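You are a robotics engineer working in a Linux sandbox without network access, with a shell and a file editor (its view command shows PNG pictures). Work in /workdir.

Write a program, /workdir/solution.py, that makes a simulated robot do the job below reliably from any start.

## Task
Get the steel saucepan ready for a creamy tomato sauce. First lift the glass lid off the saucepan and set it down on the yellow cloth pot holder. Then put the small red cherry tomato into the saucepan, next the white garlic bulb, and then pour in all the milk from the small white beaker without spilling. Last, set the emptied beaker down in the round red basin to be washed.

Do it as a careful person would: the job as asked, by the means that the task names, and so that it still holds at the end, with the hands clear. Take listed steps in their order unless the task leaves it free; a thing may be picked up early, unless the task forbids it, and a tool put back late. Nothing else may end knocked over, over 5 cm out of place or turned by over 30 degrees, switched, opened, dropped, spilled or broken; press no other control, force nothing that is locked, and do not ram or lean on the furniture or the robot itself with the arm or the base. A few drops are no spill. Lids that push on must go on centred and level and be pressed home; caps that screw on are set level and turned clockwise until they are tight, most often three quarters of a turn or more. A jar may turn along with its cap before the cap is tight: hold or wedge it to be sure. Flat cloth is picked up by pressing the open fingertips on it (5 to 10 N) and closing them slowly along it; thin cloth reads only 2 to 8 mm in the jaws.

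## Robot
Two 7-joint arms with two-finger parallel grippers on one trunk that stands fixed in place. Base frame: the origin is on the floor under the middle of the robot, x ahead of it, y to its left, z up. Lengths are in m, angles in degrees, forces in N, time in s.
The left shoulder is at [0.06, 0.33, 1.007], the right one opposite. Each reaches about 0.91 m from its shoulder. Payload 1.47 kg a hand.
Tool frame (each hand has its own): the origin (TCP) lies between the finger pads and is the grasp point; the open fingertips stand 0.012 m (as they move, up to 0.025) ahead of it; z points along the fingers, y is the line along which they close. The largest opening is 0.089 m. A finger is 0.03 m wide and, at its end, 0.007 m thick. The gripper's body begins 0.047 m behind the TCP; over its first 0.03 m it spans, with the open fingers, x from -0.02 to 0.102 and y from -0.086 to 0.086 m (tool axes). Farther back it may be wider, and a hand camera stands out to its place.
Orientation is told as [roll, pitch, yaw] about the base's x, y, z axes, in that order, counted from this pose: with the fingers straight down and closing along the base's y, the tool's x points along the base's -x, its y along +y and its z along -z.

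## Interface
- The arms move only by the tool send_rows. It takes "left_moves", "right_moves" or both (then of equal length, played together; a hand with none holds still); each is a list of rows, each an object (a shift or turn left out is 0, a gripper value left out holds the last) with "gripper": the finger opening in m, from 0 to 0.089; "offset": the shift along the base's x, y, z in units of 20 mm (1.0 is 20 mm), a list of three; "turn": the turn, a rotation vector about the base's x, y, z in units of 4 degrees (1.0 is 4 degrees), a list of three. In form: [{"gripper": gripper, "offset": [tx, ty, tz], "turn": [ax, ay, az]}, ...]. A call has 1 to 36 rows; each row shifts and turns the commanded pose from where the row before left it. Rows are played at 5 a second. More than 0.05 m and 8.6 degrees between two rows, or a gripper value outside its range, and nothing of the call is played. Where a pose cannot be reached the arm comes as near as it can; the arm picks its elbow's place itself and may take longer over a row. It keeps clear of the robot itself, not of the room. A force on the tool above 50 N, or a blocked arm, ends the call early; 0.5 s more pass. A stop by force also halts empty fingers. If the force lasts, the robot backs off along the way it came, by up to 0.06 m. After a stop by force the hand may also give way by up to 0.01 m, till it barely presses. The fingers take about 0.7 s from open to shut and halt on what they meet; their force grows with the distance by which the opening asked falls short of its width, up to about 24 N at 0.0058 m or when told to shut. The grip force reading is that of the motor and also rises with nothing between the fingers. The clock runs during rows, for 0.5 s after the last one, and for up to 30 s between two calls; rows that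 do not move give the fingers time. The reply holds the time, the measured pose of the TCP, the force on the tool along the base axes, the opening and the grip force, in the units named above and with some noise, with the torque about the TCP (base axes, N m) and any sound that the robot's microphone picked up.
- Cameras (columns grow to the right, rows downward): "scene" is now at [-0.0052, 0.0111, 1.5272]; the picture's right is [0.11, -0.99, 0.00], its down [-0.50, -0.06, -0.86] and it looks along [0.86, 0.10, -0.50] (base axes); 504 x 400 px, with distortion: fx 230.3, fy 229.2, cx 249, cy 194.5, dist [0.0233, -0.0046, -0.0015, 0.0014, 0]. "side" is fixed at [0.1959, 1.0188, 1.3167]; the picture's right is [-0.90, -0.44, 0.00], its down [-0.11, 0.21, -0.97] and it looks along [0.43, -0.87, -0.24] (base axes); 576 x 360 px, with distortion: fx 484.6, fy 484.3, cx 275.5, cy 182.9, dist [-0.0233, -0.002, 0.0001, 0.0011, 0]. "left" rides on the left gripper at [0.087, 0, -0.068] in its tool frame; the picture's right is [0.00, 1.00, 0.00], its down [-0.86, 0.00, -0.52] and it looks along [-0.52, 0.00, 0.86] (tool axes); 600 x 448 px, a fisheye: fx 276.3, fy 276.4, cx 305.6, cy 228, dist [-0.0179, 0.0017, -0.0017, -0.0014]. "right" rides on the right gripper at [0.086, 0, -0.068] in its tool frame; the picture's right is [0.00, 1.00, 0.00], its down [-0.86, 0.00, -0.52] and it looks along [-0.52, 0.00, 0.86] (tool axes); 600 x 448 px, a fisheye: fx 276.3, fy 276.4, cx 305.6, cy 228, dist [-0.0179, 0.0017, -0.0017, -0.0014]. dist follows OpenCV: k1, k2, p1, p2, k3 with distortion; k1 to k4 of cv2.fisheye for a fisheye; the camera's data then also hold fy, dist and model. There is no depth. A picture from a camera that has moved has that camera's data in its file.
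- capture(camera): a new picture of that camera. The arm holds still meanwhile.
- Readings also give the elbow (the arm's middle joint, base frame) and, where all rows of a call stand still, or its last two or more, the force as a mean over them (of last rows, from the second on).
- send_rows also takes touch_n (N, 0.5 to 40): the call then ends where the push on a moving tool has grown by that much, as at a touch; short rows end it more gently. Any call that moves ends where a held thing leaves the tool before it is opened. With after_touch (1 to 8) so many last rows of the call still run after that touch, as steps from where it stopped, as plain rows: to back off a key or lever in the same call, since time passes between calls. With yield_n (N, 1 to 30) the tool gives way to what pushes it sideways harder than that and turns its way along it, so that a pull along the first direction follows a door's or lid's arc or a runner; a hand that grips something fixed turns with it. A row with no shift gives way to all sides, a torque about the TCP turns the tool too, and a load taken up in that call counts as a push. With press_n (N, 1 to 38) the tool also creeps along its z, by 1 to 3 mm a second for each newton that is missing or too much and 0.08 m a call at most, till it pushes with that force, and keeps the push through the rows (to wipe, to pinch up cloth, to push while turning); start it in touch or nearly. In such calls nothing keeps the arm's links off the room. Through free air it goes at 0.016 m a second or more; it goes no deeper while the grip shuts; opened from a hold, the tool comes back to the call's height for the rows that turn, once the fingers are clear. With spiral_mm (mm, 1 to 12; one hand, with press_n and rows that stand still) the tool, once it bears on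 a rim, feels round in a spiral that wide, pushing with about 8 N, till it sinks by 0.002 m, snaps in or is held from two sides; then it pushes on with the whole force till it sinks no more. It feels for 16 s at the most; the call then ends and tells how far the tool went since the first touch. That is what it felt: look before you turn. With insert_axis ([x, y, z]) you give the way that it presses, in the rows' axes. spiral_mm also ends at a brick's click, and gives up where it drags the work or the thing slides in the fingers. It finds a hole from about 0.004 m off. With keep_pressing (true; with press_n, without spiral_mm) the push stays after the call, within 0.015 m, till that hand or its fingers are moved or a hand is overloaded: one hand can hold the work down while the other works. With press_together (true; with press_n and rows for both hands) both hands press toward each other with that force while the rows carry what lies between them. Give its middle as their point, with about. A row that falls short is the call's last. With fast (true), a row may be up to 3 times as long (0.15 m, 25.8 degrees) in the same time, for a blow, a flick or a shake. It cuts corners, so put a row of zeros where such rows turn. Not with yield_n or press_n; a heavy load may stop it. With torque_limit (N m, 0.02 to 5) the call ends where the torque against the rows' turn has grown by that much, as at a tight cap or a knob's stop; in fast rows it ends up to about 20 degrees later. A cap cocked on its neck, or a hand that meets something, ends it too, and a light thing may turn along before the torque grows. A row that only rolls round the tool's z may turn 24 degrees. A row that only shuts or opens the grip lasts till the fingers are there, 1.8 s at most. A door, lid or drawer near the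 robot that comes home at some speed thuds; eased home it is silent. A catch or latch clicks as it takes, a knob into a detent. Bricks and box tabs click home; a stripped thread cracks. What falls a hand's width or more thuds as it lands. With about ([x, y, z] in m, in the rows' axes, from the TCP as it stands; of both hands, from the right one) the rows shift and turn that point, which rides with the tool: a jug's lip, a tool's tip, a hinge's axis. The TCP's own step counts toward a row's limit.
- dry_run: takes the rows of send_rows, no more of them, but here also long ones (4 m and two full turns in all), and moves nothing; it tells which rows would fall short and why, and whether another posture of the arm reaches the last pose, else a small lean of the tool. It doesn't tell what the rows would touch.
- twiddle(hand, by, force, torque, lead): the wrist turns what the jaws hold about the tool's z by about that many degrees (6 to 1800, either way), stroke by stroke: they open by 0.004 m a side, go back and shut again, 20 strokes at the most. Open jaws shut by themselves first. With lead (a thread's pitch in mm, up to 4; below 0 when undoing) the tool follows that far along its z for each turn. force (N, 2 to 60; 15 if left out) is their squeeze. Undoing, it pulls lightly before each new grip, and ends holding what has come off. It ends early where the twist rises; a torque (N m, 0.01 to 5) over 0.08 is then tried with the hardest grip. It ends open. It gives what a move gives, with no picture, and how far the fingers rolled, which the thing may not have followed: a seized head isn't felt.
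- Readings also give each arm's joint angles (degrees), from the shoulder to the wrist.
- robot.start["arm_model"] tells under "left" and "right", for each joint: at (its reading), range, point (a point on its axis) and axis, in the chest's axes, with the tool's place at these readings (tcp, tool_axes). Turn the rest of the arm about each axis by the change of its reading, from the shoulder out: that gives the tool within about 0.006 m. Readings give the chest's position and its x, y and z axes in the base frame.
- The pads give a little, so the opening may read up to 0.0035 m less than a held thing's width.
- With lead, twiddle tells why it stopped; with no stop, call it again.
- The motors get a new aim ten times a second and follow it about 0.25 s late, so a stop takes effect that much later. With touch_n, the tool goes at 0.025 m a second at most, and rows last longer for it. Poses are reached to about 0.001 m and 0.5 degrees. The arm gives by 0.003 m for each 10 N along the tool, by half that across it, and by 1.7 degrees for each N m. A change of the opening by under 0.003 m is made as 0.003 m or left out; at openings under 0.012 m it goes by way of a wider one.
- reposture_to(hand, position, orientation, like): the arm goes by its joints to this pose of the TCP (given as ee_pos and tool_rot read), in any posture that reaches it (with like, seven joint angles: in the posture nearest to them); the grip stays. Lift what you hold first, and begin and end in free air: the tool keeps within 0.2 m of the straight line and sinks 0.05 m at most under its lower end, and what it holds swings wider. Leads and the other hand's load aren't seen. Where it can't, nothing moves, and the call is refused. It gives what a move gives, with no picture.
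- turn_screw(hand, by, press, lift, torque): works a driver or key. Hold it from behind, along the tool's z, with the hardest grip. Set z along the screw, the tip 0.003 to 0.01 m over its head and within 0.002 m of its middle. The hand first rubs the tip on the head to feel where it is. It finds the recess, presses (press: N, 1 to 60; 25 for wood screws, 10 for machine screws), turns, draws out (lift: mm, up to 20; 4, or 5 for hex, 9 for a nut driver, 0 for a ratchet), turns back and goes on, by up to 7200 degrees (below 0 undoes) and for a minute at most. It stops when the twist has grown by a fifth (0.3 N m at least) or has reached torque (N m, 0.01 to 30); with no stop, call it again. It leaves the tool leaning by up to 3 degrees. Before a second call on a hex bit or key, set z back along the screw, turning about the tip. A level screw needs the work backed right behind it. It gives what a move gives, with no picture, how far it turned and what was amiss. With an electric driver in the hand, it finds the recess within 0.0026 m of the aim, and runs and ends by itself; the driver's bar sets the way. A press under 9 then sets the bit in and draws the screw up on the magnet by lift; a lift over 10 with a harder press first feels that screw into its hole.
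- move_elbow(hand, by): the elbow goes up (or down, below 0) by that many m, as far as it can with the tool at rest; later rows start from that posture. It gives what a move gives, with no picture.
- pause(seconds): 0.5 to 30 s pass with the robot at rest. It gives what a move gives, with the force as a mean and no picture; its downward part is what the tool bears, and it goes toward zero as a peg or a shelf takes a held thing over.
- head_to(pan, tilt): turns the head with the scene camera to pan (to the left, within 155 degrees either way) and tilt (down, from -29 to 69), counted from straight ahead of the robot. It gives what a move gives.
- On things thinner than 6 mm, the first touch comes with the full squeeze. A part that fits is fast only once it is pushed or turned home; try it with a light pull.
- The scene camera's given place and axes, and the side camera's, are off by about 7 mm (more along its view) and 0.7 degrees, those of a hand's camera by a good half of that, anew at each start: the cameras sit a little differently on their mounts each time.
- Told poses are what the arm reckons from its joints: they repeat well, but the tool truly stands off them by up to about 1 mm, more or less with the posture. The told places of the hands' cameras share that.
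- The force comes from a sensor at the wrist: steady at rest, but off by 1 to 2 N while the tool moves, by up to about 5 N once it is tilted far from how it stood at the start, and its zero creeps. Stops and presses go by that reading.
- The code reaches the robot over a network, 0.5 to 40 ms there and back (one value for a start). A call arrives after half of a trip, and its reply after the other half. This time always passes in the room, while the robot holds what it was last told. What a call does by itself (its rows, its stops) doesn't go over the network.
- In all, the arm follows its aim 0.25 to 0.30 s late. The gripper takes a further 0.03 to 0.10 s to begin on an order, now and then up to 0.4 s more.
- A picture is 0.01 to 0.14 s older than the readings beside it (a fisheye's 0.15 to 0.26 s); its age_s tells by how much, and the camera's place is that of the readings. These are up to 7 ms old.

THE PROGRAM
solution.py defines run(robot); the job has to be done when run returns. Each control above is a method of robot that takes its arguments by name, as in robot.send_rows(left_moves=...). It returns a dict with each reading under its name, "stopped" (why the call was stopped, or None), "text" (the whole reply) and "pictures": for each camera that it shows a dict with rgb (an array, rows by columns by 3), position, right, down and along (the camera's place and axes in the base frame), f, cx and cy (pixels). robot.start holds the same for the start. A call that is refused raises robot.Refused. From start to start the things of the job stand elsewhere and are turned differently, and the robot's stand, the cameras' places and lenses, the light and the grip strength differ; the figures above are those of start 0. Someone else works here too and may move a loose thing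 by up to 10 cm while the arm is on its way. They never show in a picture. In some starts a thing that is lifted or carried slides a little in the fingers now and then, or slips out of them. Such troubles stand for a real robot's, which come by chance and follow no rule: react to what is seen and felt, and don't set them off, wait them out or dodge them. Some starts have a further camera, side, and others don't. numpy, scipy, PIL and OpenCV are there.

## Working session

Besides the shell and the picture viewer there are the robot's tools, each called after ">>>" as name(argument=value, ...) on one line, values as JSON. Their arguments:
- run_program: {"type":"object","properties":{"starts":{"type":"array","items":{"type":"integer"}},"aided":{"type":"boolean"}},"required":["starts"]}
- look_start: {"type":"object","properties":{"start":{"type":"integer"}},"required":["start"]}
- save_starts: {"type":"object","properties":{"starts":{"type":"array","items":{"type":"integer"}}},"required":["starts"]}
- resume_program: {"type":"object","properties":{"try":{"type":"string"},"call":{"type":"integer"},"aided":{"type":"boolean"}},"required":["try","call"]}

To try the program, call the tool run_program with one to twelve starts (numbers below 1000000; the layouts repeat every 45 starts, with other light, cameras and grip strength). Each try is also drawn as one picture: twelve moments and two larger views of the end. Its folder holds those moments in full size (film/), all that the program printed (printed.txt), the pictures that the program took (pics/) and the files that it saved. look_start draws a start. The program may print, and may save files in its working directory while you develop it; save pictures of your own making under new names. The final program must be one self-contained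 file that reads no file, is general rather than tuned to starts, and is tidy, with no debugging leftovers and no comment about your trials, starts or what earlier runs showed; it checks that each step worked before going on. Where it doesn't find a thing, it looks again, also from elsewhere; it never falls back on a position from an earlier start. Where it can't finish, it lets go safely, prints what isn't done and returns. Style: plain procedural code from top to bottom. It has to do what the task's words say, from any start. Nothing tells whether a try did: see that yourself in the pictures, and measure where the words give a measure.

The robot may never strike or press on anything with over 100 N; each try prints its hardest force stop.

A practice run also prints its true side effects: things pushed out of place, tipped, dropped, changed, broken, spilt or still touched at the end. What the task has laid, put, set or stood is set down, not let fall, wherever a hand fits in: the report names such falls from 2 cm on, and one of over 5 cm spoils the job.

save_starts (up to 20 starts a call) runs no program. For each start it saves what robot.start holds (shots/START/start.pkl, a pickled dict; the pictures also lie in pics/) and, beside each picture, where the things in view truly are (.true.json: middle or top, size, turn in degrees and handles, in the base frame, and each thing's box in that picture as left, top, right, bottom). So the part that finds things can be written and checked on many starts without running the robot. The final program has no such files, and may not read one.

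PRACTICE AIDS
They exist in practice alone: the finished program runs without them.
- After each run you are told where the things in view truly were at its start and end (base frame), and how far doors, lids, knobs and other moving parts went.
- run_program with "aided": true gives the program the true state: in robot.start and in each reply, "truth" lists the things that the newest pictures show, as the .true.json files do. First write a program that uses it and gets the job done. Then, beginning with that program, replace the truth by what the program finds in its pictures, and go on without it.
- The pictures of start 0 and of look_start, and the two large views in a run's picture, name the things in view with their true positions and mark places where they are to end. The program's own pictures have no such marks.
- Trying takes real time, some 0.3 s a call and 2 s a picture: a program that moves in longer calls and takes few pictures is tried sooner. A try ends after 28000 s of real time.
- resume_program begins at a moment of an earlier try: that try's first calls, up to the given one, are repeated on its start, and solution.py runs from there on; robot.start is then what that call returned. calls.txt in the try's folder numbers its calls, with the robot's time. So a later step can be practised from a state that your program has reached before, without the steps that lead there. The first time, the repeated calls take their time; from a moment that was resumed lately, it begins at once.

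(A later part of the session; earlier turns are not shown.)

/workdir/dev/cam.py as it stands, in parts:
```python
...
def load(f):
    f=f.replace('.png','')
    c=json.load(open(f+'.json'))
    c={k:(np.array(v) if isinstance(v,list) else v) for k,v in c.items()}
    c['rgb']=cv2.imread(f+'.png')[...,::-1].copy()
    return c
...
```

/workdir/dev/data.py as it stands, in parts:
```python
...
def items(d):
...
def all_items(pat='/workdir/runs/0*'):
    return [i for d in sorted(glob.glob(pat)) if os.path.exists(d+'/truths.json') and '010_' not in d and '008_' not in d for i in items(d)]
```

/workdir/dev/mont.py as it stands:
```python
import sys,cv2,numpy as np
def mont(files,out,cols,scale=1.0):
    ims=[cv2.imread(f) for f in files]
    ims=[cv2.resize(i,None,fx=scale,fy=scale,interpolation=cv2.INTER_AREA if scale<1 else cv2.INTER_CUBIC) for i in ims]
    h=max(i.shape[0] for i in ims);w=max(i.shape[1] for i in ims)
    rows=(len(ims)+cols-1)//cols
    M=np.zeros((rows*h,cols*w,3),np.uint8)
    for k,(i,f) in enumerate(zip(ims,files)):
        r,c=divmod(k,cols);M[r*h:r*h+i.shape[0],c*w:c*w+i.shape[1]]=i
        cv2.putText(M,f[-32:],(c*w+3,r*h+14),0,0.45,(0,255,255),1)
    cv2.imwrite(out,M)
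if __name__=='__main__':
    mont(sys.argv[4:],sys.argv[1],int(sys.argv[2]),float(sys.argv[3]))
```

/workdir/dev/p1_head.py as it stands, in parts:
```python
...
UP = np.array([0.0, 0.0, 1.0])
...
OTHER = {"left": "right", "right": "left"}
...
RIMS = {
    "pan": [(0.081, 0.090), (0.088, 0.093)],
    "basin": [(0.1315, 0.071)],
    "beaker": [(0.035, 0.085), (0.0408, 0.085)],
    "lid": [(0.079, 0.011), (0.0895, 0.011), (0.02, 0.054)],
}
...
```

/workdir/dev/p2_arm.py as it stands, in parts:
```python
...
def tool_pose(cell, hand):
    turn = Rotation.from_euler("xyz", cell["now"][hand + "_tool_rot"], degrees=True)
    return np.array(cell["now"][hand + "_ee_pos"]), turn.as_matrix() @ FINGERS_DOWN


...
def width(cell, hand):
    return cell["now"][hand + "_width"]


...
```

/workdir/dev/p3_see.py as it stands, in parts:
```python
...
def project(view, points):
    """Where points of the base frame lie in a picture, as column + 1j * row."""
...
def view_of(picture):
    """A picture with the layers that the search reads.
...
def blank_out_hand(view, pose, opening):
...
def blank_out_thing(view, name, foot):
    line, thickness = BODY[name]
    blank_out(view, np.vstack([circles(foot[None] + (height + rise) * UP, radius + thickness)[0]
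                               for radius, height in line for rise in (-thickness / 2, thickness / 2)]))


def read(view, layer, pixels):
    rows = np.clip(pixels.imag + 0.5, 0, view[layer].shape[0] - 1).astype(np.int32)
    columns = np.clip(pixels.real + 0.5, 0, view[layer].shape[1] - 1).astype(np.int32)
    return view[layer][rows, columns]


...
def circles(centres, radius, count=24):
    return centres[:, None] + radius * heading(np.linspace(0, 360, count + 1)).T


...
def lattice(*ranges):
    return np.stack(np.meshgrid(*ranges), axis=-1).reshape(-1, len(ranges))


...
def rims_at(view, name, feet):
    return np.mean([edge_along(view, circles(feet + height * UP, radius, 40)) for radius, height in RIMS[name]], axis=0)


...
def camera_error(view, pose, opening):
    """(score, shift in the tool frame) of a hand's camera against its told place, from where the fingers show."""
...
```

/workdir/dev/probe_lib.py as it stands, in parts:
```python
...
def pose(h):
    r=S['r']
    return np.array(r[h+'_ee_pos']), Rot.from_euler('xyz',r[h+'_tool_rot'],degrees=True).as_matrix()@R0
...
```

```bash
cd /workdir; cat dev/p5_job.py; cat dev/replay.py; cat dev/log_tail.py
```

```text
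# ---------------------------------------------------------------- handling things

def holds(cell, hand, name):
    return abs(width(cell, hand) - GRIP[name]["width"]) < 0.008 and cell["now"][hand + "_grip_force"] > 1.2


def close_on(cell, hand, name):
    """Shut the fingers on a thing; on the soft tomato only until they bear lightly."""
    set_opening(cell, hand, GRIP[name]["width"] + 0.007)
    for opening in (0.0252, 0.022) if name == "tomato" else (0.0,):
        play(cell, hand, [{"gripper": opening}] + [{}] * 4)
        if cell["now"][hand + "_grip_force"] > 2.8:
            return


def back_off(cell, hand, distance=0.05):
    """Draw the open hand back along its fingers, then up to where it overlooks the things."""
    pose = tool_pose(cell, hand)
    if pose[0][2] < COUNTER + 0.155:
        if distance:
            pose = shifted(pose, -distance * pose[1][:, 2])
            move(cell, hand, pose, pace=0.6)
        move(cell, hand, shifted(pose, UP * max(0.03, COUNTER + 0.16 - pose[0][2])))


def check_hold(cell):
    """If the load has left the fingers, note where, clear the hand away and raise Setback."""
    load = cell["load"]
    name, hand = load["name"], load["hand"]
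    if not holds(cell, hand, name):
        cell["load"] = None
        cell["places"][name] = foot_of(load, tool_pose(cell, hand)) * (1, 1, 0) + UP * COUNTER
        set_opening(cell, hand, min(OPEN, GRIP[name]["width"] + 0.012))
        back_off(cell, hand, 0.05 if load["side"] else 0.0)
        raise Setback(f"the {name} slipped out")


def carry(cell, route, pace=0.6, **options):
    """Follow a route with the load; tell whether it got through."""
    for pose in route:
        arrived = move(cell, cell["load"]["hand"], pose, pace, **options)
        check_hold(cell)
        if not arrived:
            return False
    return True


def pick_up(cell, name, grip):
    """Grip a thing, watching it on the way in, and lift it clear of the others."""
    hand, place = grip[0], cell["places"][name]
    route = plan_pick(cell, name, place, *grip)[1]
    bring(cell, hand, route[0])
    set_opening(cell, hand, GRIP[name]["opening"])
    for pose, touch in (route[1], 8), (route[2], 5), (None, None):
        seen = look(cell, hand)
        shift = cell["places"][name] - place
        if name not in seen or np.linalg.norm(shift) > 0.02:
            back_off(cell, hand)
            raise Setback(f"the {name} is not where it was")
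        if pose and not move(cell, hand, shifted(pose, shift), 0.6, touch_n=touch):
            back_off(cell, hand)
            raise Setback(f"the hand met something on its way to the {name}")
    tare = weigh(cell, hand)
    close_on(cell, hand, name)
    if not holds(cell, hand, name):
        set_opening(cell, hand, GRIP[name]["opening"])
        back_off(cell, hand)
        raise Setback(f"the fingers missed the {name}")
    load = cell["load"] = load_of(name, *grip)
    carry(cell, [shifted(tool_pose(cell, hand), FIRST_LIFT * UP)], pace=0.4)
    load["weight"] = weigh(cell, hand) - tare
    route = plan_lift(cell, load, joint_angles(cell, hand))[1]
    if route is None or not carry(cell, route):
        raise Setback(f"the {name} cannot be lifted there")


def come_to(cell, goal, plan, last):
    """Carry the load along plan(joints), all but its `last` poses, until the goal is seen where it was planned for.

    Return those last poses."""
    hand = cell["load"]["hand"]
    for _ in range(4):
        place = cell["places"][goal]
        route = plan(joint_angles(cell, hand))[1]
        if route is None or not carry(cell, route[:-last]):
            break
        if goal in look(cell, hand):
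            shift = cell["places"][goal] - place
            if np.linalg.norm(shift) < 0.012:
                return [shifted(pose, shift) for pose in route[-last:]]
        elif goal not in look(cell, "scene"):
            break
    raise Setback(f"the {cell['load']['name']} cannot be brought to the {goal}")


def set_down(cell, route, goal):
    """Lower the load along a route until it stands, let go and draw back."""
    load = cell["load"]
    name, hand = load["name"], load["hand"]
    if not carry(cell, route[:-1]):
        raise Setback(f"the hand did not get through with the {name}")
    if carry(cell, route[-1:], pace=0.5, touch_n=5):
        creep(cell, hand, -UP * (LAST_BIT + 0.006), 3)
        check_hold(cell)
    pose = tool_pose(cell, hand)
    if pose[0][2] > route[-1][0][2] + 0.006 + GRIP[name]["slack"]:
        carry(cell, route[-2:-1])
        raise Setback(f"the {name} met something on its way down")
    cell["places"][name] = foot_of(load, pose) * (1, 1, 0) + UP * (COUNTER + FLOOR[goal])
    set_opening(cell, hand, min(OPEN, width(cell, hand) + (0.009 if goal == "pan" else 0.025)))
    cell["load"] = None
    back_off(cell, hand, 0.0 if goal == "pan" else 0.05)


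def put_aside(cell, spot=None):
    """Set the load down on the counter, at `spot` or else on a bare spot nearby."""
    load = cell["load"]
    here = tool_pose(cell, load["hand"])[0]
    spots = sorted(free_spots(cell, load["name"]), key=lambda pair: pair[0] + apart(pair[1], here) / 0.1)
    for place in ([] if spot is None else [spot]) + [place for _, place in spots[:20]]:
        route = plan_place(cell, load, "counter", place, joint_angles(cell, load["hand"]))[1]
        try:
            if route:
                set_down(cell, route, "counter")
        except Setback as setback:
            print(f"Trying again: {setback}.")
        if not cell["load"]:
            return
    raise Stuck(f"there is no room to set the {load['name']} down")


def pour(cell):
    """Empty the held beaker into the pan; tip it a second time if it still weighs too much."""
    load = cell["load"]
    hand = load["hand"]
    route = come_to(cell, "pan", functools.partial(plan_pour, cell, load), POUR_POSES)
    upright, before = tool_pose(cell, hand), weigh(cell, hand)
    poses = [blend(a, b, share) for a, b in zip(route, route[1:]) for share in np.arange(5) / 5] + route[-1:]
    for _ in range(2):
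        tipped = carry(cell, route[:1]) and play(cell, hand, rows_through(poses) + [{}] * 15)
        cell["poured"] |= tipped
        check_hold(cell)
        reached = int(np.argmin([steps_between(pose, tool_pose(cell, hand), 0.002, 0.5) for pose in poses]))
        play(cell, hand, rows_through([tool_pose(cell, hand)] + poses[reached::-2]))
        carry(cell, [upright])
        if tipped and load["weight"] - before + weigh(cell, hand) < 0.9:
            return
    if not cell["poured"]:
        raise Setback("the beaker could not be tipped all the way")


# ---------------------------------------------------------------- the job

def lies_in(cell, name, goal):
    room = {"cloth": 0.025, "pan": 0.075, "basin": 0.06}[goal]
    return apart(cell["places"][name], cell["places"][goal]) < room


def transfer(cell, name, goal):
    """Take a thing to its goal, the beaker by way of the pan, until a picture shows it there."""
    for _ in range(10):
        grip, spot = plan_transfer(cell, name, goal)
        try:
            pick_up(cell, name, grip)
            if spot is not None:
                put_aside(cell, spot)
            else:
                if name == "beaker" and not cell["poured"]:
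                    pour(cell)
                set_down(cell, come_to(cell, goal, lambda joints: plan_place(
                    cell, cell["load"], goal, cell["places"][goal], joints), 2), goal)
        except Setback as setback:
            print(f"Trying again: {setback}.")
            if cell["load"]:
                put_aside(cell)
        find(cell, [name, goal], grip[0])
        if lies_in(cell, name, goal):
            return
    raise Stuck(f"the {name} does not get to the {goal}")


def run(robot):
    cell = dict(robot=robot, now=robot.start, arms={hand: read_arm(robot.start, hand) for hand in OTHER},
                places={}, parked=set(), load=None, poured=False)
    steps = [("lid", "cloth"), ("tomato", "pan"), ("garlic", "pan"), ("beaker", "basin")]
    try:
        find_counter(cell)
        for hand in OTHER:
            park(cell, hand)
        find(cell, ["pan", "lid", "cloth", "basin", "beaker", "garlic", "tomato"])
        while steps:
            transfer(cell, *steps[0])
            steps.pop(0)
    except (Stuck, robot.Refused) as trouble:
        print(f"Giving up: {trouble}. Not done: {steps}")
        if cell["load"]:
            put_aside(cell)
    for hand in OTHER:
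        park(cell, hand)
    look(cell, "scene")
import sys,time; sys.path.insert(0,'/workdir/dev')
from data import *
exec(''.join(open('/workdir/dev/'+f).read() for f in ['p1_head.py','p2_arm.py','p3_see.py','p4_plan.py']))
class Bot:
    def capture(s,camera): return {'pictures':{camera:load(s.file)}}
_search=search
def search(cell,view,name,anywhere):
    r=_search(cell,view,name,anywhere); cell['scores'][name]=r; return r
def replay(d,verbose=False):
    its=[i for i in items(d) if i['camera'] in OTHER]; i0=its[0]
    cell=dict(robot=Bot(),inward=i0['inward'],edge=i0['edge'],places={},doubts=dict.fromkeys(THINGS,1.0),cameras=dict.fromkeys(OTHER,(0.5,np.zeros(3))),load=None,scores={})
    survey_run='012_' in d or os.path.exists(d+'/SURVEYED'); rng=np.random.default_rng(0); R=[]
    if not survey_run:
        cell['places']={n:p+np.r_[rng.normal(0,.004,2),0] for n,p in i0['P'].items()}; cell['doubts']=dict.fromkeys(THINGS,.006)
    prev=None
    for k,i in enumerate(its):
        h=i['camera']; cell['now']=i['now']; cell['robot'].file=i['file']; pose=tool_pose(cell,h)
        if prev and not i['held']: cell['places'][prev]=i['P'][prev]+np.r_[rng.normal(0,.002,2),0]; cell['doubts'][prev]=1.0
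        prev=n=i['held']; cell['load']=n and dict(name=n,point=(i['P'][n]+UP*GRIP[n]['height']-pose[0])@pose[1])
        if '012_' in d: cell['places']={}; cell['doubts']=dict.fromkeys(THINGS,1.0)
        t=time.time(); v=hand_view(cell,h); extra=''
        if n=='beaker':
            s,q=held_beaker(v,i['P'][n]+UP*.02); extra='held %.2f %s'%(s,np.round((q-i['P'][n])*1e3)); R.append(dict(name='held',s=s,err=q-i['P'][n],file=i['file']))
        cell['scores']={}; seen=look(cell,h,view=v); o=[]
        for n,(s,q) in cell['scores'].items():
            p=i['P'][n]; dd=p+UP*(RIMS[n][0][1] if n in RIMS else 0)-v['position']; ang=np.degrees(np.arctan2(np.hypot(*dd[:2]),-dd[2]))
            R.append(dict(name=n,s=s,off=apart(q,p) if q is not None else 1,q=q,kept=apart(cell['places'][n],p) if n in cell['places'] else -1,ang=ang,d=dd,p=p,file=i['file'],held=i['held'],k=k,inpan=n!='pan' and apart(p,i['P']['pan'])<.08,reach=apart(p,pose[0]),cam=cell['cameras'][h][0]))
            if n in seen: o.append('%s %.2f %.0f'%(n,s,R[-1]['off']*1e3))
        if verbose: print(os.path.basename(i['file']),i['held'],' | '.join(o),extra,'%.1fs'%(time.time()-t))
    return R
if __name__=='__main__':
    if sys.argv[1]=='edge':
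        E=[]
        for s in range(45):
            P,inw,e=layout(s); sc,(a,dd)=counter_edge(view_of(load(f'/workdir/shots/{s}/pics/000_scene.png'))); E.append([sc,np.degrees(a)-bearing(inw),(dd-e)*1e3])
        E=np.array(E); print(E.min(0),E.mean(0),E.max(0),E.std(0))
    elif sys.argv[1].startswith('runs'): replay(sys.argv[1],True)
    else:
        ds=[d for d in sorted(glob.glob('/workdir/runs/0*')) if os.path.exists(d+'/truths.json') and d.split('/')[-1][:3] not in('007','008','010')][int(sys.argv[1])::2]
        pickle.dump([r for d in ds for r in replay(d)],open(f'/tmp/rp{sys.argv[1]}.pkl','wb'))


def _log(*a):
    with open('log.txt','a') as f: print(*a,file=f)
class _Spy:
    def __init__(s,r): s.r=r; s.start=r.start; s.Refused=r.Refused; s.n=0; s.T={}
    def __getattr__(s,name):
        f=getattr(s.r,name)
        def g(**k):
            s.n+=1
            r=f(**k)
            h=k.get('hand') or ('left' if 'left_moves' in k else 'right' if 'right_moves' in k else getattr(s,'h','left')); s.h=h
            if name=='capture':
                _log(s.n,'capture',k['camera'])
                if 'truth' in r:
                    import json; s.T[s.n]=dict(camera=k['camera'],truth=r['truth'],pos=r['pictures'][k['camera']]['position'].tolist(),now={a:b for a,b in s.last.items() if a.split('_')[0] in('left','right') and '_' in a}); json.dump(s.T,open('truths.json','w'))
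            elif name=='dry_run': _log(s.n,'dry',r['text'][:200])
            else:
                s.last=r
                extra=[l for l in r['text'].split('\n') if not any(l.startswith(a) for a in ('clock','left','right','chest','head'))]
                rows=k.get(h+'_moves',[])
                _log(s.n,name[:6],h[0],len(rows),{a:b for a,b in k.items() if a in('touch_n',)},'t',r['clock'],r[h+'_ee_pos'],r[h+'_tool_rot'],'w',r[h+'_width'],r[h+'_grip_force'],'F',r[h+'_force'],r[h+'_moment'],'q',[round(a) for a in r[h+'_joint angles']],r['stopped'] or '',extra or '')
            return r
        return g
_run=run
def run(robot):
    s=_Spy(robot); s.last=robot.start
    _run(s)
```

```bash
cd /workdir; cat dev/data.py; nproc; free -g; ls runs
```

```text
import json,glob,sys,os,pickle,numpy as np,cv2
sys.path.insert(0,'/workdir/dev')
from cam import load
NAMES={'saucepan lid':'lid','yellow pot holder':'cloth','cherry tomato':'tomato','garlic bulb':'garlic','milk jug':'beaker','enamel basin':'basin','saucepan':'pan'}
def hd(a): return np.array([np.cos(np.radians(a)),np.sin(np.radians(a)),0])
def places(truth):
    P={};tilt={}
    for t in truth:
        n=NAMES.get(t['name'])
        if not n: continue
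        p=np.array(t['centre'][:2]+[t['foot_top_z'][0] if 'foot_top_z' in t else 0.9])
        if n=='pan': p=p-0.083*hd(t['yaw'])
        P[n]=p; tilt[n]=t.get('tilt',0)
    return P,tilt
def layout(s):
    T={}
    for f in glob.glob(f'/workdir/shots/{s%45}/pics/*.true.json'):
        for t in json.load(open(f))['things']: T[t['name']]=t
    P=places(T.values())[0]; inw=hd(T['saucepan']['yaw']-90)
    return P,inw,P['pan']@inw-0.165
def items(d):
    T=json.load(open(d+'/truths.json')); s=int(d.split('start')[1])
    fs=[f for f in sorted(glob.glob(d+'/pics/*.png')) if not os.path.basename(f).startswith('000')]
    P,inw,edge=layout(s); out=[]; tl={}
    for f,(k,v) in zip(fs,T.items()):
        assert v['camera'] in f
        Q,t=places(v['truth']); P={**P,**Q}; tl={**tl,**t}; h=v['camera']; held=None
        if h in('left','right') and v['now'][h+'_grip_force']>1:
            held=min(['lid','tomato','garlic','beaker'],key=lambda n:abs(v['now'][h+'_width']-dict(lid=.04,tomato=.028,garlic=.056,beaker=.073)[n]))
        out.append(dict(file=f,run=d,camera=h,P=P,tilt=tl,listed=set(Q),now=v['now'],held=held,inward=inw,edge=edge))
    return out
def all_items(pat='/workdir/runs/0*'):
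    return [i for d in sorted(glob.glob(pat)) if os.path.exists(d+'/truths.json') and '010_' not in d and '008_' not in d for i in items(d)]
2
               total        used        free      shared  buff/cache   available
Mem:               3           0           3           0           0           3
Swap:              0           0           0
004_start0
005_start0
006_start0
007_start0
008_start0
009_start14
009_start22
009_start4
010_start22
011_start1
011_start10
011_start29
011_start32
011_start39
011_start41
011_start42
011_start43
011_start51
011_start70
011_start71
011_start72
012_start100
012_start101
012_start102
012_start103
012_start104
012_start105
012_start106
012_start107
012_start116
012_start117
012_start132
012_start133
```

```bash
cd /workdir; (time (python3 dev/replay.py 0 & python3 dev/replay.py 1; wait)) 2>&1 | tail -5; cat dev/evalrep.py; cat dev/showfp.py
```

```text
real	3m10.953s
user	5m52.763s
sys	0m9.955s
import sys,pickle,numpy as np
for n in sys.argv[1].split(','):
    R=pickle.load(open(f'/tmp/ev_{n}.pkl','rb')); print('==',n,len(R),'false top',np.round(sorted([r['sf'] for r in R])[::-1][:8],2),'median %.2f'%np.median([r['sf'] for r in R]))
    for lab,c in [('<25',lambda r:r['ang']<25 and r['vis']>.85 and not r['inpan']),('25-42',lambda r:25<=r['ang']<42 and r['vis']>.85 and not r['inpan']),('42-47',lambda r:42<=r['ang']<47 and r['vis']>.85 and not r['inpan']),('part',lambda r:r['ang']<42 and .3<r['vis']<=.85 and not r['inpan']),('onpan',lambda r:r['ang']<35 and r['vis']>.5 and r['inpan'])]:
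        a=[r for r in R if c(r)]
        if a: s=np.array([r['st'] for r in a]); e=np.array([np.hypot(*r['err'][:2]) for r in a])*1e3; b=np.mean([r['err'][:2]@r['d'][:2]/np.hypot(*r['d'][:2]) for r in a])*1e3; print('  %-6s n%3d score min %.2f p10 %.2f med %.2f | err med %.1f p90 %.1f max %.1f radial %.1f'%(lab,len(a),s.min(),np.percentile(s,10),np.median(s),np.median(e),np.percentile(e,90),e.max(),b))
import sys; sys.path.insert(0,'/workdir/dev')
from evalsee import *
I={i['file']:i for i in all_items()}
rows=[]
for n in sys.argv[1].split(','):
    R=pickle.load(open(f'/tmp/ev_{n}.pkl','rb')); out=[]
    mode=sys.argv[2] if len(sys.argv)>2 else 'fp'
    R=sorted(R,key=lambda r:-r['sf'])[::int(sys.argv[3]) if len(sys.argv)>3 else 1] if mode=='fp' else sorted([r for r in R if eval(mode)],key=lambda r:r['st'])
    for r in R[:8]:
        i=I[r['file']]; v=full_view(i); im=(v['rgb'][...,::-1]*(.6+.4*v['clear'][...,None])).astype(np.uint8)
        q=r['qf'] if mode=='fp' else i['P'][n]+r['err']
        ls=[circles((q+UP*h)[None],rr)[0] for rr,h in RIMS[n]] if n in RIMS else [outlines(v,(q+UP*(GRIP[n]['height'] if n in GRIP else .01))[None],dict(cloth=.05,tomato=.015,garlic=.026)[n])[0]]
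        px=project(v,np.array(ls))
        for p in px: 
            for z in p: cv2.circle(im,(int(z.real),int(z.imag)),1,(0,255,0),-1)
        c=px.mean(); h=int(max(60,np.abs(px-c).max()*1.5)); M=np.float32([[110/h,0,110-c.real*110/h],[0,110/h,110-c.imag*110/h]])
        im=cv2.warpAffine(im,M,(220,220),flags=cv2.INTER_AREA); cv2.putText(im,'%s %.2f'%(n,r['sf'] if mode=='fp' else r['st']),(2,14),0,.5,(0,255,255),1); out.append(im)
    while len(out)<8: out.append(np.zeros((220,220,3),np.uint8))
    rows.append(np.hstack(out))
cv2.imwrite('/tmp/c.png',np.vstack(rows))
```

```bash
cd /workdir; cat > dev/evalrp.py <<'EOF'
import pickle,numpy as np,os,sys
R=pickle.load(open('/tmp/rp0.pkl','rb'))+pickle.load(open('/tmp/rp1.pkl','rb'))
sh=lambda f:f.replace('/workdir/runs/','').replace('/pics','')
H=[r for r in R if r['name']=='held']
print('held',len(H)); 
for r in H: print('   %.2f'%r['s'],np.round(r['err']*1e3),sh(r['file']))
for n in ("basin","pan","cloth","lid","beaker","tomato","garlic"):
    a=[r for r in R if r['name']==n]; seen=[r for r in a if r['s']>.63]; tp=[r for r in seen if r['off']<.03]; fp=[r for r in seen if r['off']>=.03]
    e=np.array([r['off'] for r in tp])*1e3; k=np.array([r['kept'] for r in a if r['kept']>=0])*1e3
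    print('==',n,'seen',len(tp),'err med %.1f p90 %.1f max %.1f'%(np.median(e),np.percentile(e,90),e.max()),'kept med %.1f p90 %.1f max %.1f'%(np.median(k),np.percentile(k,90),k.max()),'FP',len(fp), 'top false sub-thr',np.round(sorted([r['s'] for r in a if r['s']<=.63 and r['off']>.03])[::-1][:5],2))
    for r in fp: print('   FP %.2f off %.0f ang %.0f held %s'%(r['s'],r['off']*1e3,r['ang'],r['held']),sh(r['file']))
    miss=[r for r in a if (r['s']<=.63 or r['off']>=.03) and r['ang']<44 and (r['reach']<.2 or '012_' in r['file'])]
    print('   misses',len(miss))
    for r in miss[:int(sys.argv[1]) if len(sys.argv)>1 else 8]: print('   miss %.2f off %.0f ang %.0f reach %.2f held %s inpan %s'%(r['s'],r['off']*1e3,r['ang'],r['reach'],r['held'],r['inpan']),sh(r['file']))
EOF
python3 dev/evalrp.py 12
```

```text
held 29
   0.76 [ 0. -1.  3.] 009_start14/114_left.png
   0.76 [ 0. -1.  4.] 009_start14/128_left.png
   0.73 [ 1. -1.  1.] 009_start4/160_left.png
   0.79 [-0. -2.  2.] 009_start4/174_left.png
   0.82 [-1.  0. -0.] 011_start10/117_right.png
   0.82 [1. 1. 2.] 011_start10/141_right.png
   0.77 [ 1.  0. -0.] 011_start32/119_right.png
   0.77 [ 1. -1. -0.] 011_start32/133_right.png
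   0.59 [ -1.   1. -38.] 011_start41/116_right.png
   0.80 [ 1. -0. -0.] 011_start43/141_left.png
   0.81 [ 0. -0. -1.] 011_start43/154_left.png
   0.80 [0. 1. 0.] 011_start70/140_right.png
   0.75 [1. 1. 1.] 011_start70/153_right.png
   0.78 [ 2. -1.  0.] 011_start72/115_right.png
   0.76 [ 2. -1.  0.] 011_start72/129_right.png
   0.63 [ 1. -0. -0.] 009_start22/159_right.png
   0.70 [-0.  0.  4.] 009_start22/172_right.png
   0.82 [1. 0. 0.] 011_start1/141_left.png
   0.76 [ 2. -1.  2.] 011_start1/154_left.png
   0.80 [-0.  1. -1.] 011_start29/174_right.png
   0.80 [0. 1. 0.] 011_start29/188_right.png
   0.77 [ 0.  0. -1.] 011_start39/140_right.png
   0.76 [ 1. -1. -0.] 011_start39/153_right.png
   0.75 [ 1. -0. -0.] 011_start42/145_right.png
   0.75 [ 1. -0.  0.] 011_start42/158_right.png
   0.78 [1. 0. 1.] 011_start51/139_left.png
   0.80 [1. 0. 1.] 011_start51/152_left.png
   0.83 [-0.  0.  1.] 011_start71/108_left.png
   0.80 [ 0.  1. -0.] 011_start71/133_left.png
== basin seen 120 err med 3.4 p90 8.6 max 22.5 kept med 6.7 p90 9.3 max 22.5 FP 0 top false sub-thr [0.32 0.28 0.28 0.28 0.28]
   misses 0
== pan seen 173 err med 2.6 p90 5.8 max 9.3 kept med 2.3 p90 5.1 max 884.4 FP 2 top false sub-thr [0.62 0.61 0.61 0.61 0.59]
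   FP 0.64 off 884 ang 66 held None 012_start101/024_right.png
   FP 0.64 off 862 ang 65 held None 012_start106/024_right.png
   misses 0
== cloth seen 163 err med 15.1 p90 20.8 max 29.3 kept med 15.3 p90 24.6 max 106.5 FP 9 top false sub-thr [0.63 0.58 0.57 0.57 0.53]
   FP 0.63 off 73 ang 52 held None 009_start14/044_left.png
   FP 0.73 off 58 ang 54 held None 011_start43/066_right.png
   FP 1.03 off 48 ang 40 held None 011_start43/101_left.png
   FP 0.89 off 50 ang 46 held None 011_start43/103_left.png
   FP 0.71 off 44 ang 52 held None 011_start43/106_left.png
   FP 0.96 off 55 ang 44 held beaker 011_start43/154_left.png
   FP 0.89 off 51 ang 46 held None 011_start43/162_left.png
   FP 0.64 off 107 ang 54 held None 009_start22/090_right.png
   FP 0.88 off 32 ang 52 held None 011_start29/161_right.png
   misses 0
== lid seen 163 err med 2.0 p90 3.9 max 6.4 kept med 1.6 p90 3.2 max 6.4 FP 0 top false sub-thr [0.59 0.54 0.5  0.5  0.49]
   misses 0
== beaker seen 137 err med 1.5 p90 3.5 max 9.9 kept med 2.3 p90 3.1 max 711.7 FP 1 top false sub-thr [0.56 0.56 0.56 0.55 0.54]
   FP 0.65 off 712 ang 57 held None 012_start106/024_right.png
   misses 26
   miss 0.33 off 163 ang 32 reach 0.16 held None inpan False 009_start4/011_left.png
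   miss 0.29 off 7 ang 39 reach 0.18 held None inpan False 009_start4/013_left.png
   miss 0.22 off 119 ang 34 reach 0.16 held None inpan False 011_start10/011_right.png
   miss 0.15 off 9 ang 43 reach 0.19 held None inpan False 011_start10/014_right.png
   miss 0.34 off 127 ang 36 reach 0.17 held None inpan False 011_start32/012_right.png
   miss 0.16 off 111 ang 35 reach 0.17 held None inpan False 011_start41/011_right.png
   miss 0.30 off 14 ang 28 reach 0.14 held None inpan False 011_start43/012_right.png
   miss 0.15 off 15 ang 40 reach 0.17 held None inpan False 011_start43/015_right.png
   miss 0.31 off 10 ang 30 reach 0.14 held None inpan False 011_start70/011_right.png
   miss 0.15 off 4 ang 40 reach 0.17 held None inpan False 011_start70/013_right.png
   miss 0.15 off 6 ang 39 reach 0.16 held None inpan False 011_start72/017_right.png
   miss 0.50 off 3 ang 27 reach 0.15 held None inpan False 012_start105/014_left.png
== tomato seen 168 err med 2.5 p90 5.7 max 25.6 kept med 2.6 p90 94.2 max 397.6 FP 0 top false sub-thr [0.62 0.58 0.56 0.55 0.55]
   misses 70
   miss 0.18 off 144 ang 23 reach 0.12 held lid inpan False 009_start14/025_left.png
   miss 0.29 off 107 ang 27 reach 0.13 held None inpan False 009_start14/034_left.png
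   miss 0.54 off 11 ang 22 reach 0.13 held lid inpan False 009_start4/026_left.png
   miss 0.34 off 140 ang 25 reach 0.13 held None inpan False 009_start4/035_left.png
   miss 0.38 off 91 ang 20 reach 0.00 held None inpan False 009_start4/078_right.png
   miss 0.35 off 89 ang 10 reach 0.04 held None inpan False 009_start4/087_left.png
   miss 0.38 off 90 ang 25 reach 0.01 held None inpan False 009_start4/089_left.png
   miss 0.44 off 89 ang 36 reach 0.00 held None inpan False 009_start4/092_left.png
   miss 0.28 off 112 ang 26 reach 0.15 held lid inpan False 011_start10/027_right.png
   miss 0.18 off 108 ang 31 reach 0.16 held None inpan False 011_start10/036_right.png
   miss 0.38 off 148 ang 23 reach 0.13 held beaker inpan True 011_start10/117_right.png
   miss 0.55 off 170 ang 26 reach 0.14 held lid inpan False 011_start32/028_right.png
== garlic seen 161 err med 2.6 p90 5.4 max 8.8 kept med 3.6 p90 8.2 max 169.2 FP 0 top false sub-thr [0.61 0.57 0.56 0.54 0.53]
   misses 48
   miss 0.15 off 13 ang 35 reach 0.19 held lid inpan False 009_start14/025_left.png
   miss 0.38 off 17 ang 19 reach 0.11 held beaker inpan True 011_start10/117_right.png
   miss 0.18 off 140 ang 40 reach 0.27 held None inpan False 011_start32/012_right.png
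   miss 0.63 off 1 ang 18 reach 0.00 held None inpan True 011_start32/097_left.png
   miss 0.39 off 43 ang 20 reach 0.11 held beaker inpan True 011_start32/119_right.png
   miss 0.56 off 10 ang 18 reach 0.10 held beaker inpan True 011_start41/116_right.png
   miss 0.48 off 17 ang 26 reach 0.16 held None inpan True 011_start41/128_right.png
   miss 0.35 off 147 ang 23 reach 0.14 held lid inpan False 011_start43/028_right.png
   miss 0.30 off 88 ang 30 reach 0.16 held None inpan False 011_start43/037_right.png
   miss 0.61 off 3 ang 35 reach 0.09 held None inpan False 011_start43/047_right.png
   miss 0.62 off 8 ang 38 reach 0.11 held None inpan False 011_start43/066_right.png
   miss 0.57 off 4 ang 41 reach 0.11 held None inpan False 011_start43/080_left.png
```

```bash
cd /workdir; cat dev/slides.py; python3 dev/slides.py runs/011_start41; python3 - <<'EOF'
import json
T=json.load(open('runs/011_start41/truths.json'))
for k,v in list(T.items())[-8:]:
    print(k,v['camera'],[ (t['name'],t['centre'],t.get('foot_top_z'),t.get('tilt')) for t in v['truth'] if 'milk' in t['name']], v['now'].get('right_ee_pos'))
EOF
python3 dev/mont.py /tmp/a.png 2 1 runs/011_start41/pics/116_right.png runs/011_start10/pics/117_right.png
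```

```text
import json,sys,glob,numpy as np
from scipy.spatial.transform import Rotation as R
FD=np.diag([-1.,1,-1])
for d in sys.argv[1:]:
    T=json.load(open(d+'/truths.json')); ref={}; o=[]
    for k,v in T.items():
        h=v['camera']
        if h not in('left','right'): continue
        n=v['now']; p=np.array(n[h+'_ee_pos']); A=R.from_euler('xyz',n[h+'_tool_rot'],degrees=True).as_matrix()@FD
        for t in v['truth']:
            nm=t['name'].split()[-1]
            if nm not in('lid','tomato','bulb','jug') or 'bread' in t['name']: continue
            c=np.array(t['centre'])
            if np.linalg.norm(c-p)<0.08:
                loc=(c-p)@A
                if n[h+'_grip_force']<1: ref[nm]=loc
                elif nm in ref: o.append('%s@%s %s t%s w%.1f g%.0f'%(nm,k,np.round((A@(loc-ref[nm]))*1000).astype(int),t.get('tilt'),n[h+'_width']*1e3,n[h+'_grip_force']))
    print(d.split('/')[1],' | '.join(o))
011_start41 lid@21 [1 1 0] t0 w40.9 g27 | tomato@47 [ 1  0 -1] t14 w27.9 g6 | bulb@68 [0 0 0] t4 w55.3 g28 | jug@92 [  4  -2 -40] t7 w73.2 g27
68 left [('milk jug', [0.605, 0.002, 0.943], [0.9, 0.985], 0)] [0.2039, -0.6381, 1.1771]
74 left [('milk jug', [0.605, 0.002, 0.943], [0.9, 0.985], 0)] [0.2039, -0.6381, 1.1771]
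80 right [('milk jug', [0.605, 0.002, 0.943], [0.9, 0.985], 0)] [0.552, -0.0578, 1.0604]
82 right [('milk jug', [0.605, 0.002, 0.943], [0.9, 0.985], 0)] [0.5829, -0.0388, 0.9893]
84 right [('milk jug', [0.605, 0.002, 0.943], [0.9, 0.985], 0)] [0.6019, -0.0047, 0.9581]
92 right [('milk jug', [0.63, 0.218, 1.035], [0.987, 1.082], 7)] [0.6218, 0.2136, 1.0902]
101 right [('milk jug', [-0.419, 0.189, 0.035], [-0.022, 0.091], 86)] [0.6219, 0.2134, 1.0909]
105 scene [('milk jug', [-0.419, 0.189, 0.035], [-0.022, 0.091], 86)] [0.2044, -0.6377, 1.1771]
```

View /tmp/a.png

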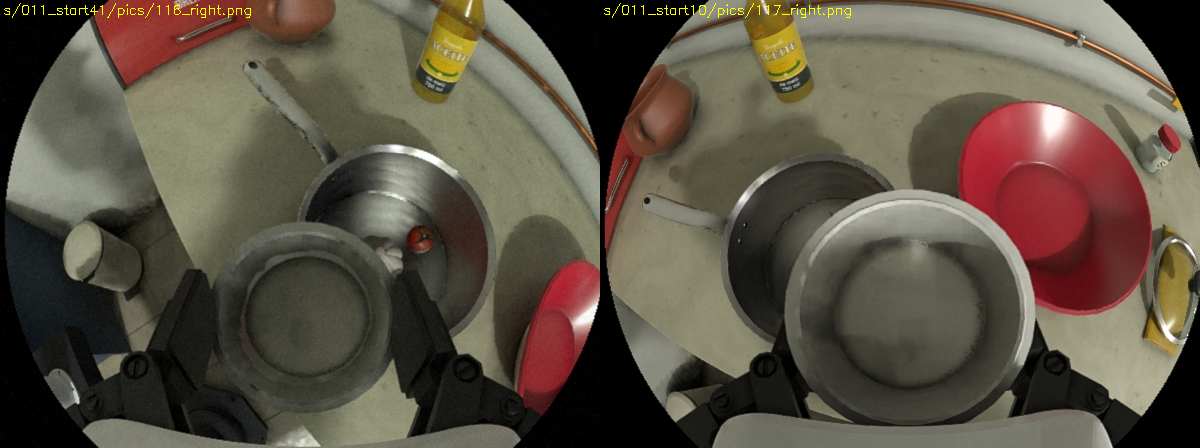

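```bash
cd /workdir; cat > dev/lab.py <<'EOF'
import sys,time; sys.path.insert(0,'/workdir/dev')
from data import *
exec(''.join(open('/workdir/dev/'+f).read() for f in ['p1_head.py','p2_arm.py','p3_see.py','p4_plan.py']))
sh=lambda f:f.replace('/workdir/runs/','').replace('/pics','')
CAL={}
def calib(its):
    """camera shift per (run,hand)"""
    f='/tmp/cal2.pkl'
    if not CAL and os.path.exists(f): CAL.update(pickle.load(open(f,'rb')))
    for i in its:
        k=(i['run'],i['camera'])
        if i['camera'] in OTHER and not i['held'] and CAL.get(k,(0.5,))[0]<.75 and i['file'] not in CAL:
            c=dict(now=i['now']); CAL[i['file']]=1
            CAL[k]=max(CAL.get(k,(0.5,np.zeros(3))),camera_error(view_of(load(i['file'])),tool_pose(c,i['camera']),width(c,i['camera'])),key=lambda p:p[0])
    pickle.dump(CAL,open(f,'wb'))
def getview(i,blank=True):
    c=dict(now=i['now']); h=i['camera']; pose=tool_pose(c,h); v=view_of(load(i['file']))
    v['position']=v['position']+pose[1]@CAL.get((i['run'],h),(0,np.zeros(3)))[1]
    if blank:
        blank_out_hand(v,pose,width(c,h))
        if i['held'] and i['held']!='lid': blank_out_thing(v,i['held'],i['P'][i['held']])
    return v
def draw(im,v,pts,col):
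    for z in project(v,np.array(pts)).ravel(): cv2.circle(im,(int(z.real+.5),int(z.imag+.5)),1,col,-1)
def hand_items(pat='/workdir/runs/0*'):
    its=[i for i in all_items(pat) if i['camera'] in OTHER and '007_' not in i['file']]; calib(its); return its
def crop(im,px,label,size=220,grow=1.5):
    c=px.mean(); h=int(max(50,np.abs(px-c).max()*grow)); k=size/2/h; M=np.float32([[k,0,size/2-c.real*k],[0,k,size/2-c.imag*k]])
    im=cv2.warpAffine(im,M,(size,size),flags=cv2.INTER_AREA)
    for j,l in enumerate(label.split('\n')): cv2.putText(im,l,(2,12+13*j),0,.4,(0,255,255),1)
    return im
def sheet(ims,f,cols=7):
    while len(ims)%cols: ims.append(ims[0]*0)
    cv2.imwrite(f,np.vstack([np.hstack(ims[k:k+cols]) for k in range(0,len(ims),cols)]))
EOF
cat > /tmp/t.py <<'EOF'
exec(open('/workdir/dev/lab.py').read())
its=hand_items()
i=[i for i in its if '011_start41/pics/116' in i['file']][0]
v=getview(i,False); P=i['P']['beaker']; im=v['rgb'][...,::-1].copy()
for dz in np.arange(-.05,.05,.005):
    feet=P+lattice(*[np.arange(-0.02, 0.0201, 0.001)] * 2,[dz]); s=rims_at(v,'beaker',feet); print('%.3f %.2f'%(dz,s.max()),np.round((feet[s.argmax()]-P)*1e3))
for r,h in RIMS['beaker']: draw(im,v,circles((P+h*UP)[None],r,60),(0,255,0))
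cv2.imwrite('/tmp/a.png',cv2.resize(im,None,fx=2,fy=2))
EOF
python3 /tmp/t.py
```

```text
-0.050 0.65 [  2.   3. -50.]
-0.045 0.57 [  3.   1. -45.]
-0.040 0.53 [  0.   1. -40.]
-0.035 0.55 [  6.   0. -35.]
-0.030 0.49 [  1.  -5. -30.]
-0.025 0.49 [  8.   6. -25.]
-0.020 0.45 [ -3.  -4. -20.]
-0.015 0.44 [ -9.  -3. -15.]
-0.010 0.45 [ -6.  -4. -10.]
-0.005 0.42 [-6. -1. -5.]
-0.000 0.40 [-1. -2.  0.]
0.005 0.51 [-3.  1.  5.]
0.010 0.36 [-4. -1. 10.]
0.015 0.32 [-17.   2.  15.]
0.020 0.34 [  3. -13.  20.]
0.025 0.31 [ -2. -18.  25.]
0.030 0.30 [  0. -16.  30.]
0.035 0.29 [-17.  -7.  35.]
0.040 0.27 [-10. -12.  40.]
0.045 0.28 [-13. -17.  45.]
```

View /tmp/a.png

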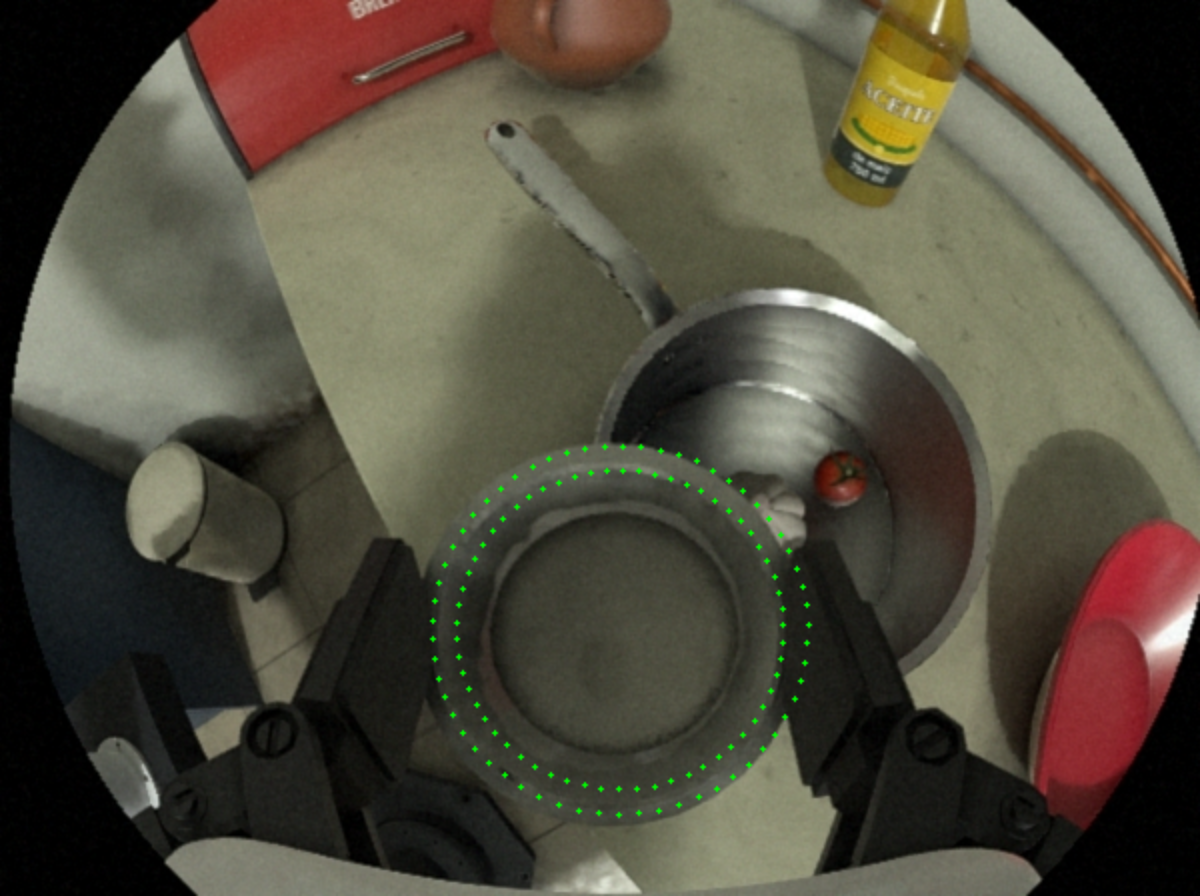

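```bash
cd /workdir; cat > /tmp/t.py <<'EOF'
exec(open('/workdir/dev/lab.py').read())
its=hand_items(); ims=[]
for i in its:
    if 'cloth' not in i['listed']: continue
    v=load(i['file']); d=i['P']['cloth']-v['position']
    if np.hypot(*d[:2])<1.0*-d[2]: ims.append(i)
print(len(ims)); out=[]
for i in ims[::5][:35]:
    v=getview(i); im=(v['rgb'][...,::-1]*(.6+.4*v['clear'][...,None])).astype(np.uint8); p=i['P']['cloth']+UP*.008
    draw(im,v,[p],(0,0,255)); out.append(crop(im,project(v,circles(p[None],.09)),sh(i['file'])))
sheet(out,'/tmp/a.png')
T=json.load(open('/workdir/runs/011_start1/truths.json'))
for k,v in T.items():
    for t in v['truth']:
        if 'pot holder' in t['name']: print(k,t); break
EOF
python3 /tmp/t.py | cut -c1-260 | head -12
```

```text
146
5 {'name': 'yellow pot holder', 'centre': [0.719, -0.255, 0.905], 'corners': [[0.643, -0.168, 0.903], [0.611, -0.263, 0.903], [0.797, -0.332, 0.903], [0.83, -0.238, 0.903]], 'top_z': 0.911, 'own_corners': [[0.797, -0.332, 0.903], [0.797, -0.331, 0.909], [0.612
10 {'name': 'yellow pot holder', 'centre': [0.719, -0.255, 0.905], 'corners': [[0.643, -0.168, 0.903], [0.611, -0.263, 0.903], [0.797, -0.332, 0.903], [0.83, -0.238, 0.903]], 'top_z': 0.911, 'own_corners': [[0.797, -0.332, 0.903], [0.797, -0.331, 0.909], [0.61
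12 {'name': 'yellow pot holder', 'centre': [0.719, -0.255, 0.905], 'corners': [[0.643, -0.168, 0.903], [0.611, -0.263, 0.903], [0.797, -0.332, 0.903], [0.83, -0.238, 0.903]], 'top_z': 0.911, 'own_corners': [[0.797, -0.332, 0.903], [0.797, -0.331, 0.909], [0.61
14 {'name': 'yellow pot holder', 'centre': [0.719, -0.255, 0.905], 'corners': [[0.643, -0.168, 0.903], [0.611, -0.263, 0.903], [0.797, -0.332, 0.903], [0.83, -0.238, 0.903]], 'top_z': 0.911, 'own_corners': [[0.797, -0.332, 0.903], [0.797, -0.331, 0.909], [0.61
22 {'name': 'yellow pot holder', 'centre': [0.719, -0.255, 0.905], 'corners': [[0.643, -0.168, 0.903], [0.611, -0.263, 0.903], [0.797, -0.332, 0.903], [0.83, -0.238, 0.903]], 'top_z': 0.911, 'own_corners': [[0.797, -0.332, 0.903], [0.797, -0.331, 0.909], [0.61
29 {'name': 'yellow pot holder', 'centre': [0.719, -0.255, 0.905], 'corners': [[0.643, -0.168, 0.903], [0.611, -0.263, 0.903], [0.797, -0.332, 0.903], [0.83, -0.238, 0.905]], 'top_z': 0.91, 'own_corners': [[0.797, -0.332, 0.903], [0.797, -0.331, 0.909], [0.612
33 {'name': 'yellow pot holder', 'centre': [0.719, -0.255, 0.905], 'corners': [[0.643, -0.168, 0.903], [0.611, -0.263, 0.903], [0.797, -0.332, 0.903], [0.83, -0.238, 0.905]], 'top_z': 0.91, 'own_corners': [[0.797, -0.332, 0.903], [0.797, -0.331, 0.909], [0.612
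35 {'name': 'yellow pot holder', 'centre': [0.719, -0.255, 0.905], 'corners': [[0.643, -0.168, 0.903], [0.611, -0.263, 0.903], [0.797, -0.332, 0.903], [0.83, -0.238, 0.905]], 'top_z': 0.91, 'own_corners': [[0.797, -0.332, 0.903], [0.797, -0.331, 0.909], [0.612
37 {'name': 'yellow pot holder', 'centre': [0.719, -0.255, 0.905], 'corners': [[0.643, -0.168, 0.903], [0.611, -0.263, 0.903], [0.797, -0.332, 0.903], [0.83, -0.238, 0.905]], 'top_z': 0.91, 'own_corners': [[0.797, -0.332, 0.903], [0.797, -0.331, 0.909], [0.612
51 {'name': 'yellow pot holder', 'centre': [0.719, -0.255, 0.905], 'corners': [[0.643, -0.168, 0.903], [0.611, -0.263, 0.903], [0.797, -0.332, 0.903], [0.83, -0.238, 0.905]], 'top_z': 0.91, 'own_corners': [[0.797, -0.332, 0.903], [0.797, -0.331, 0.909], [0.612
58 {'name': 'yellow pot holder', 'centre': [0.719, -0.255, 0.905], 'corners': [[0.643, -0.168, 0.903], [0.611, -0.263, 0.903], [0.797, -0.332, 0.903], [0.83, -0.238, 0.905]], 'top_z': 0.91, 'own_corners': [[0.797, -0.332, 0.903], [0.797, -0.331, 0.909], [0.612
```

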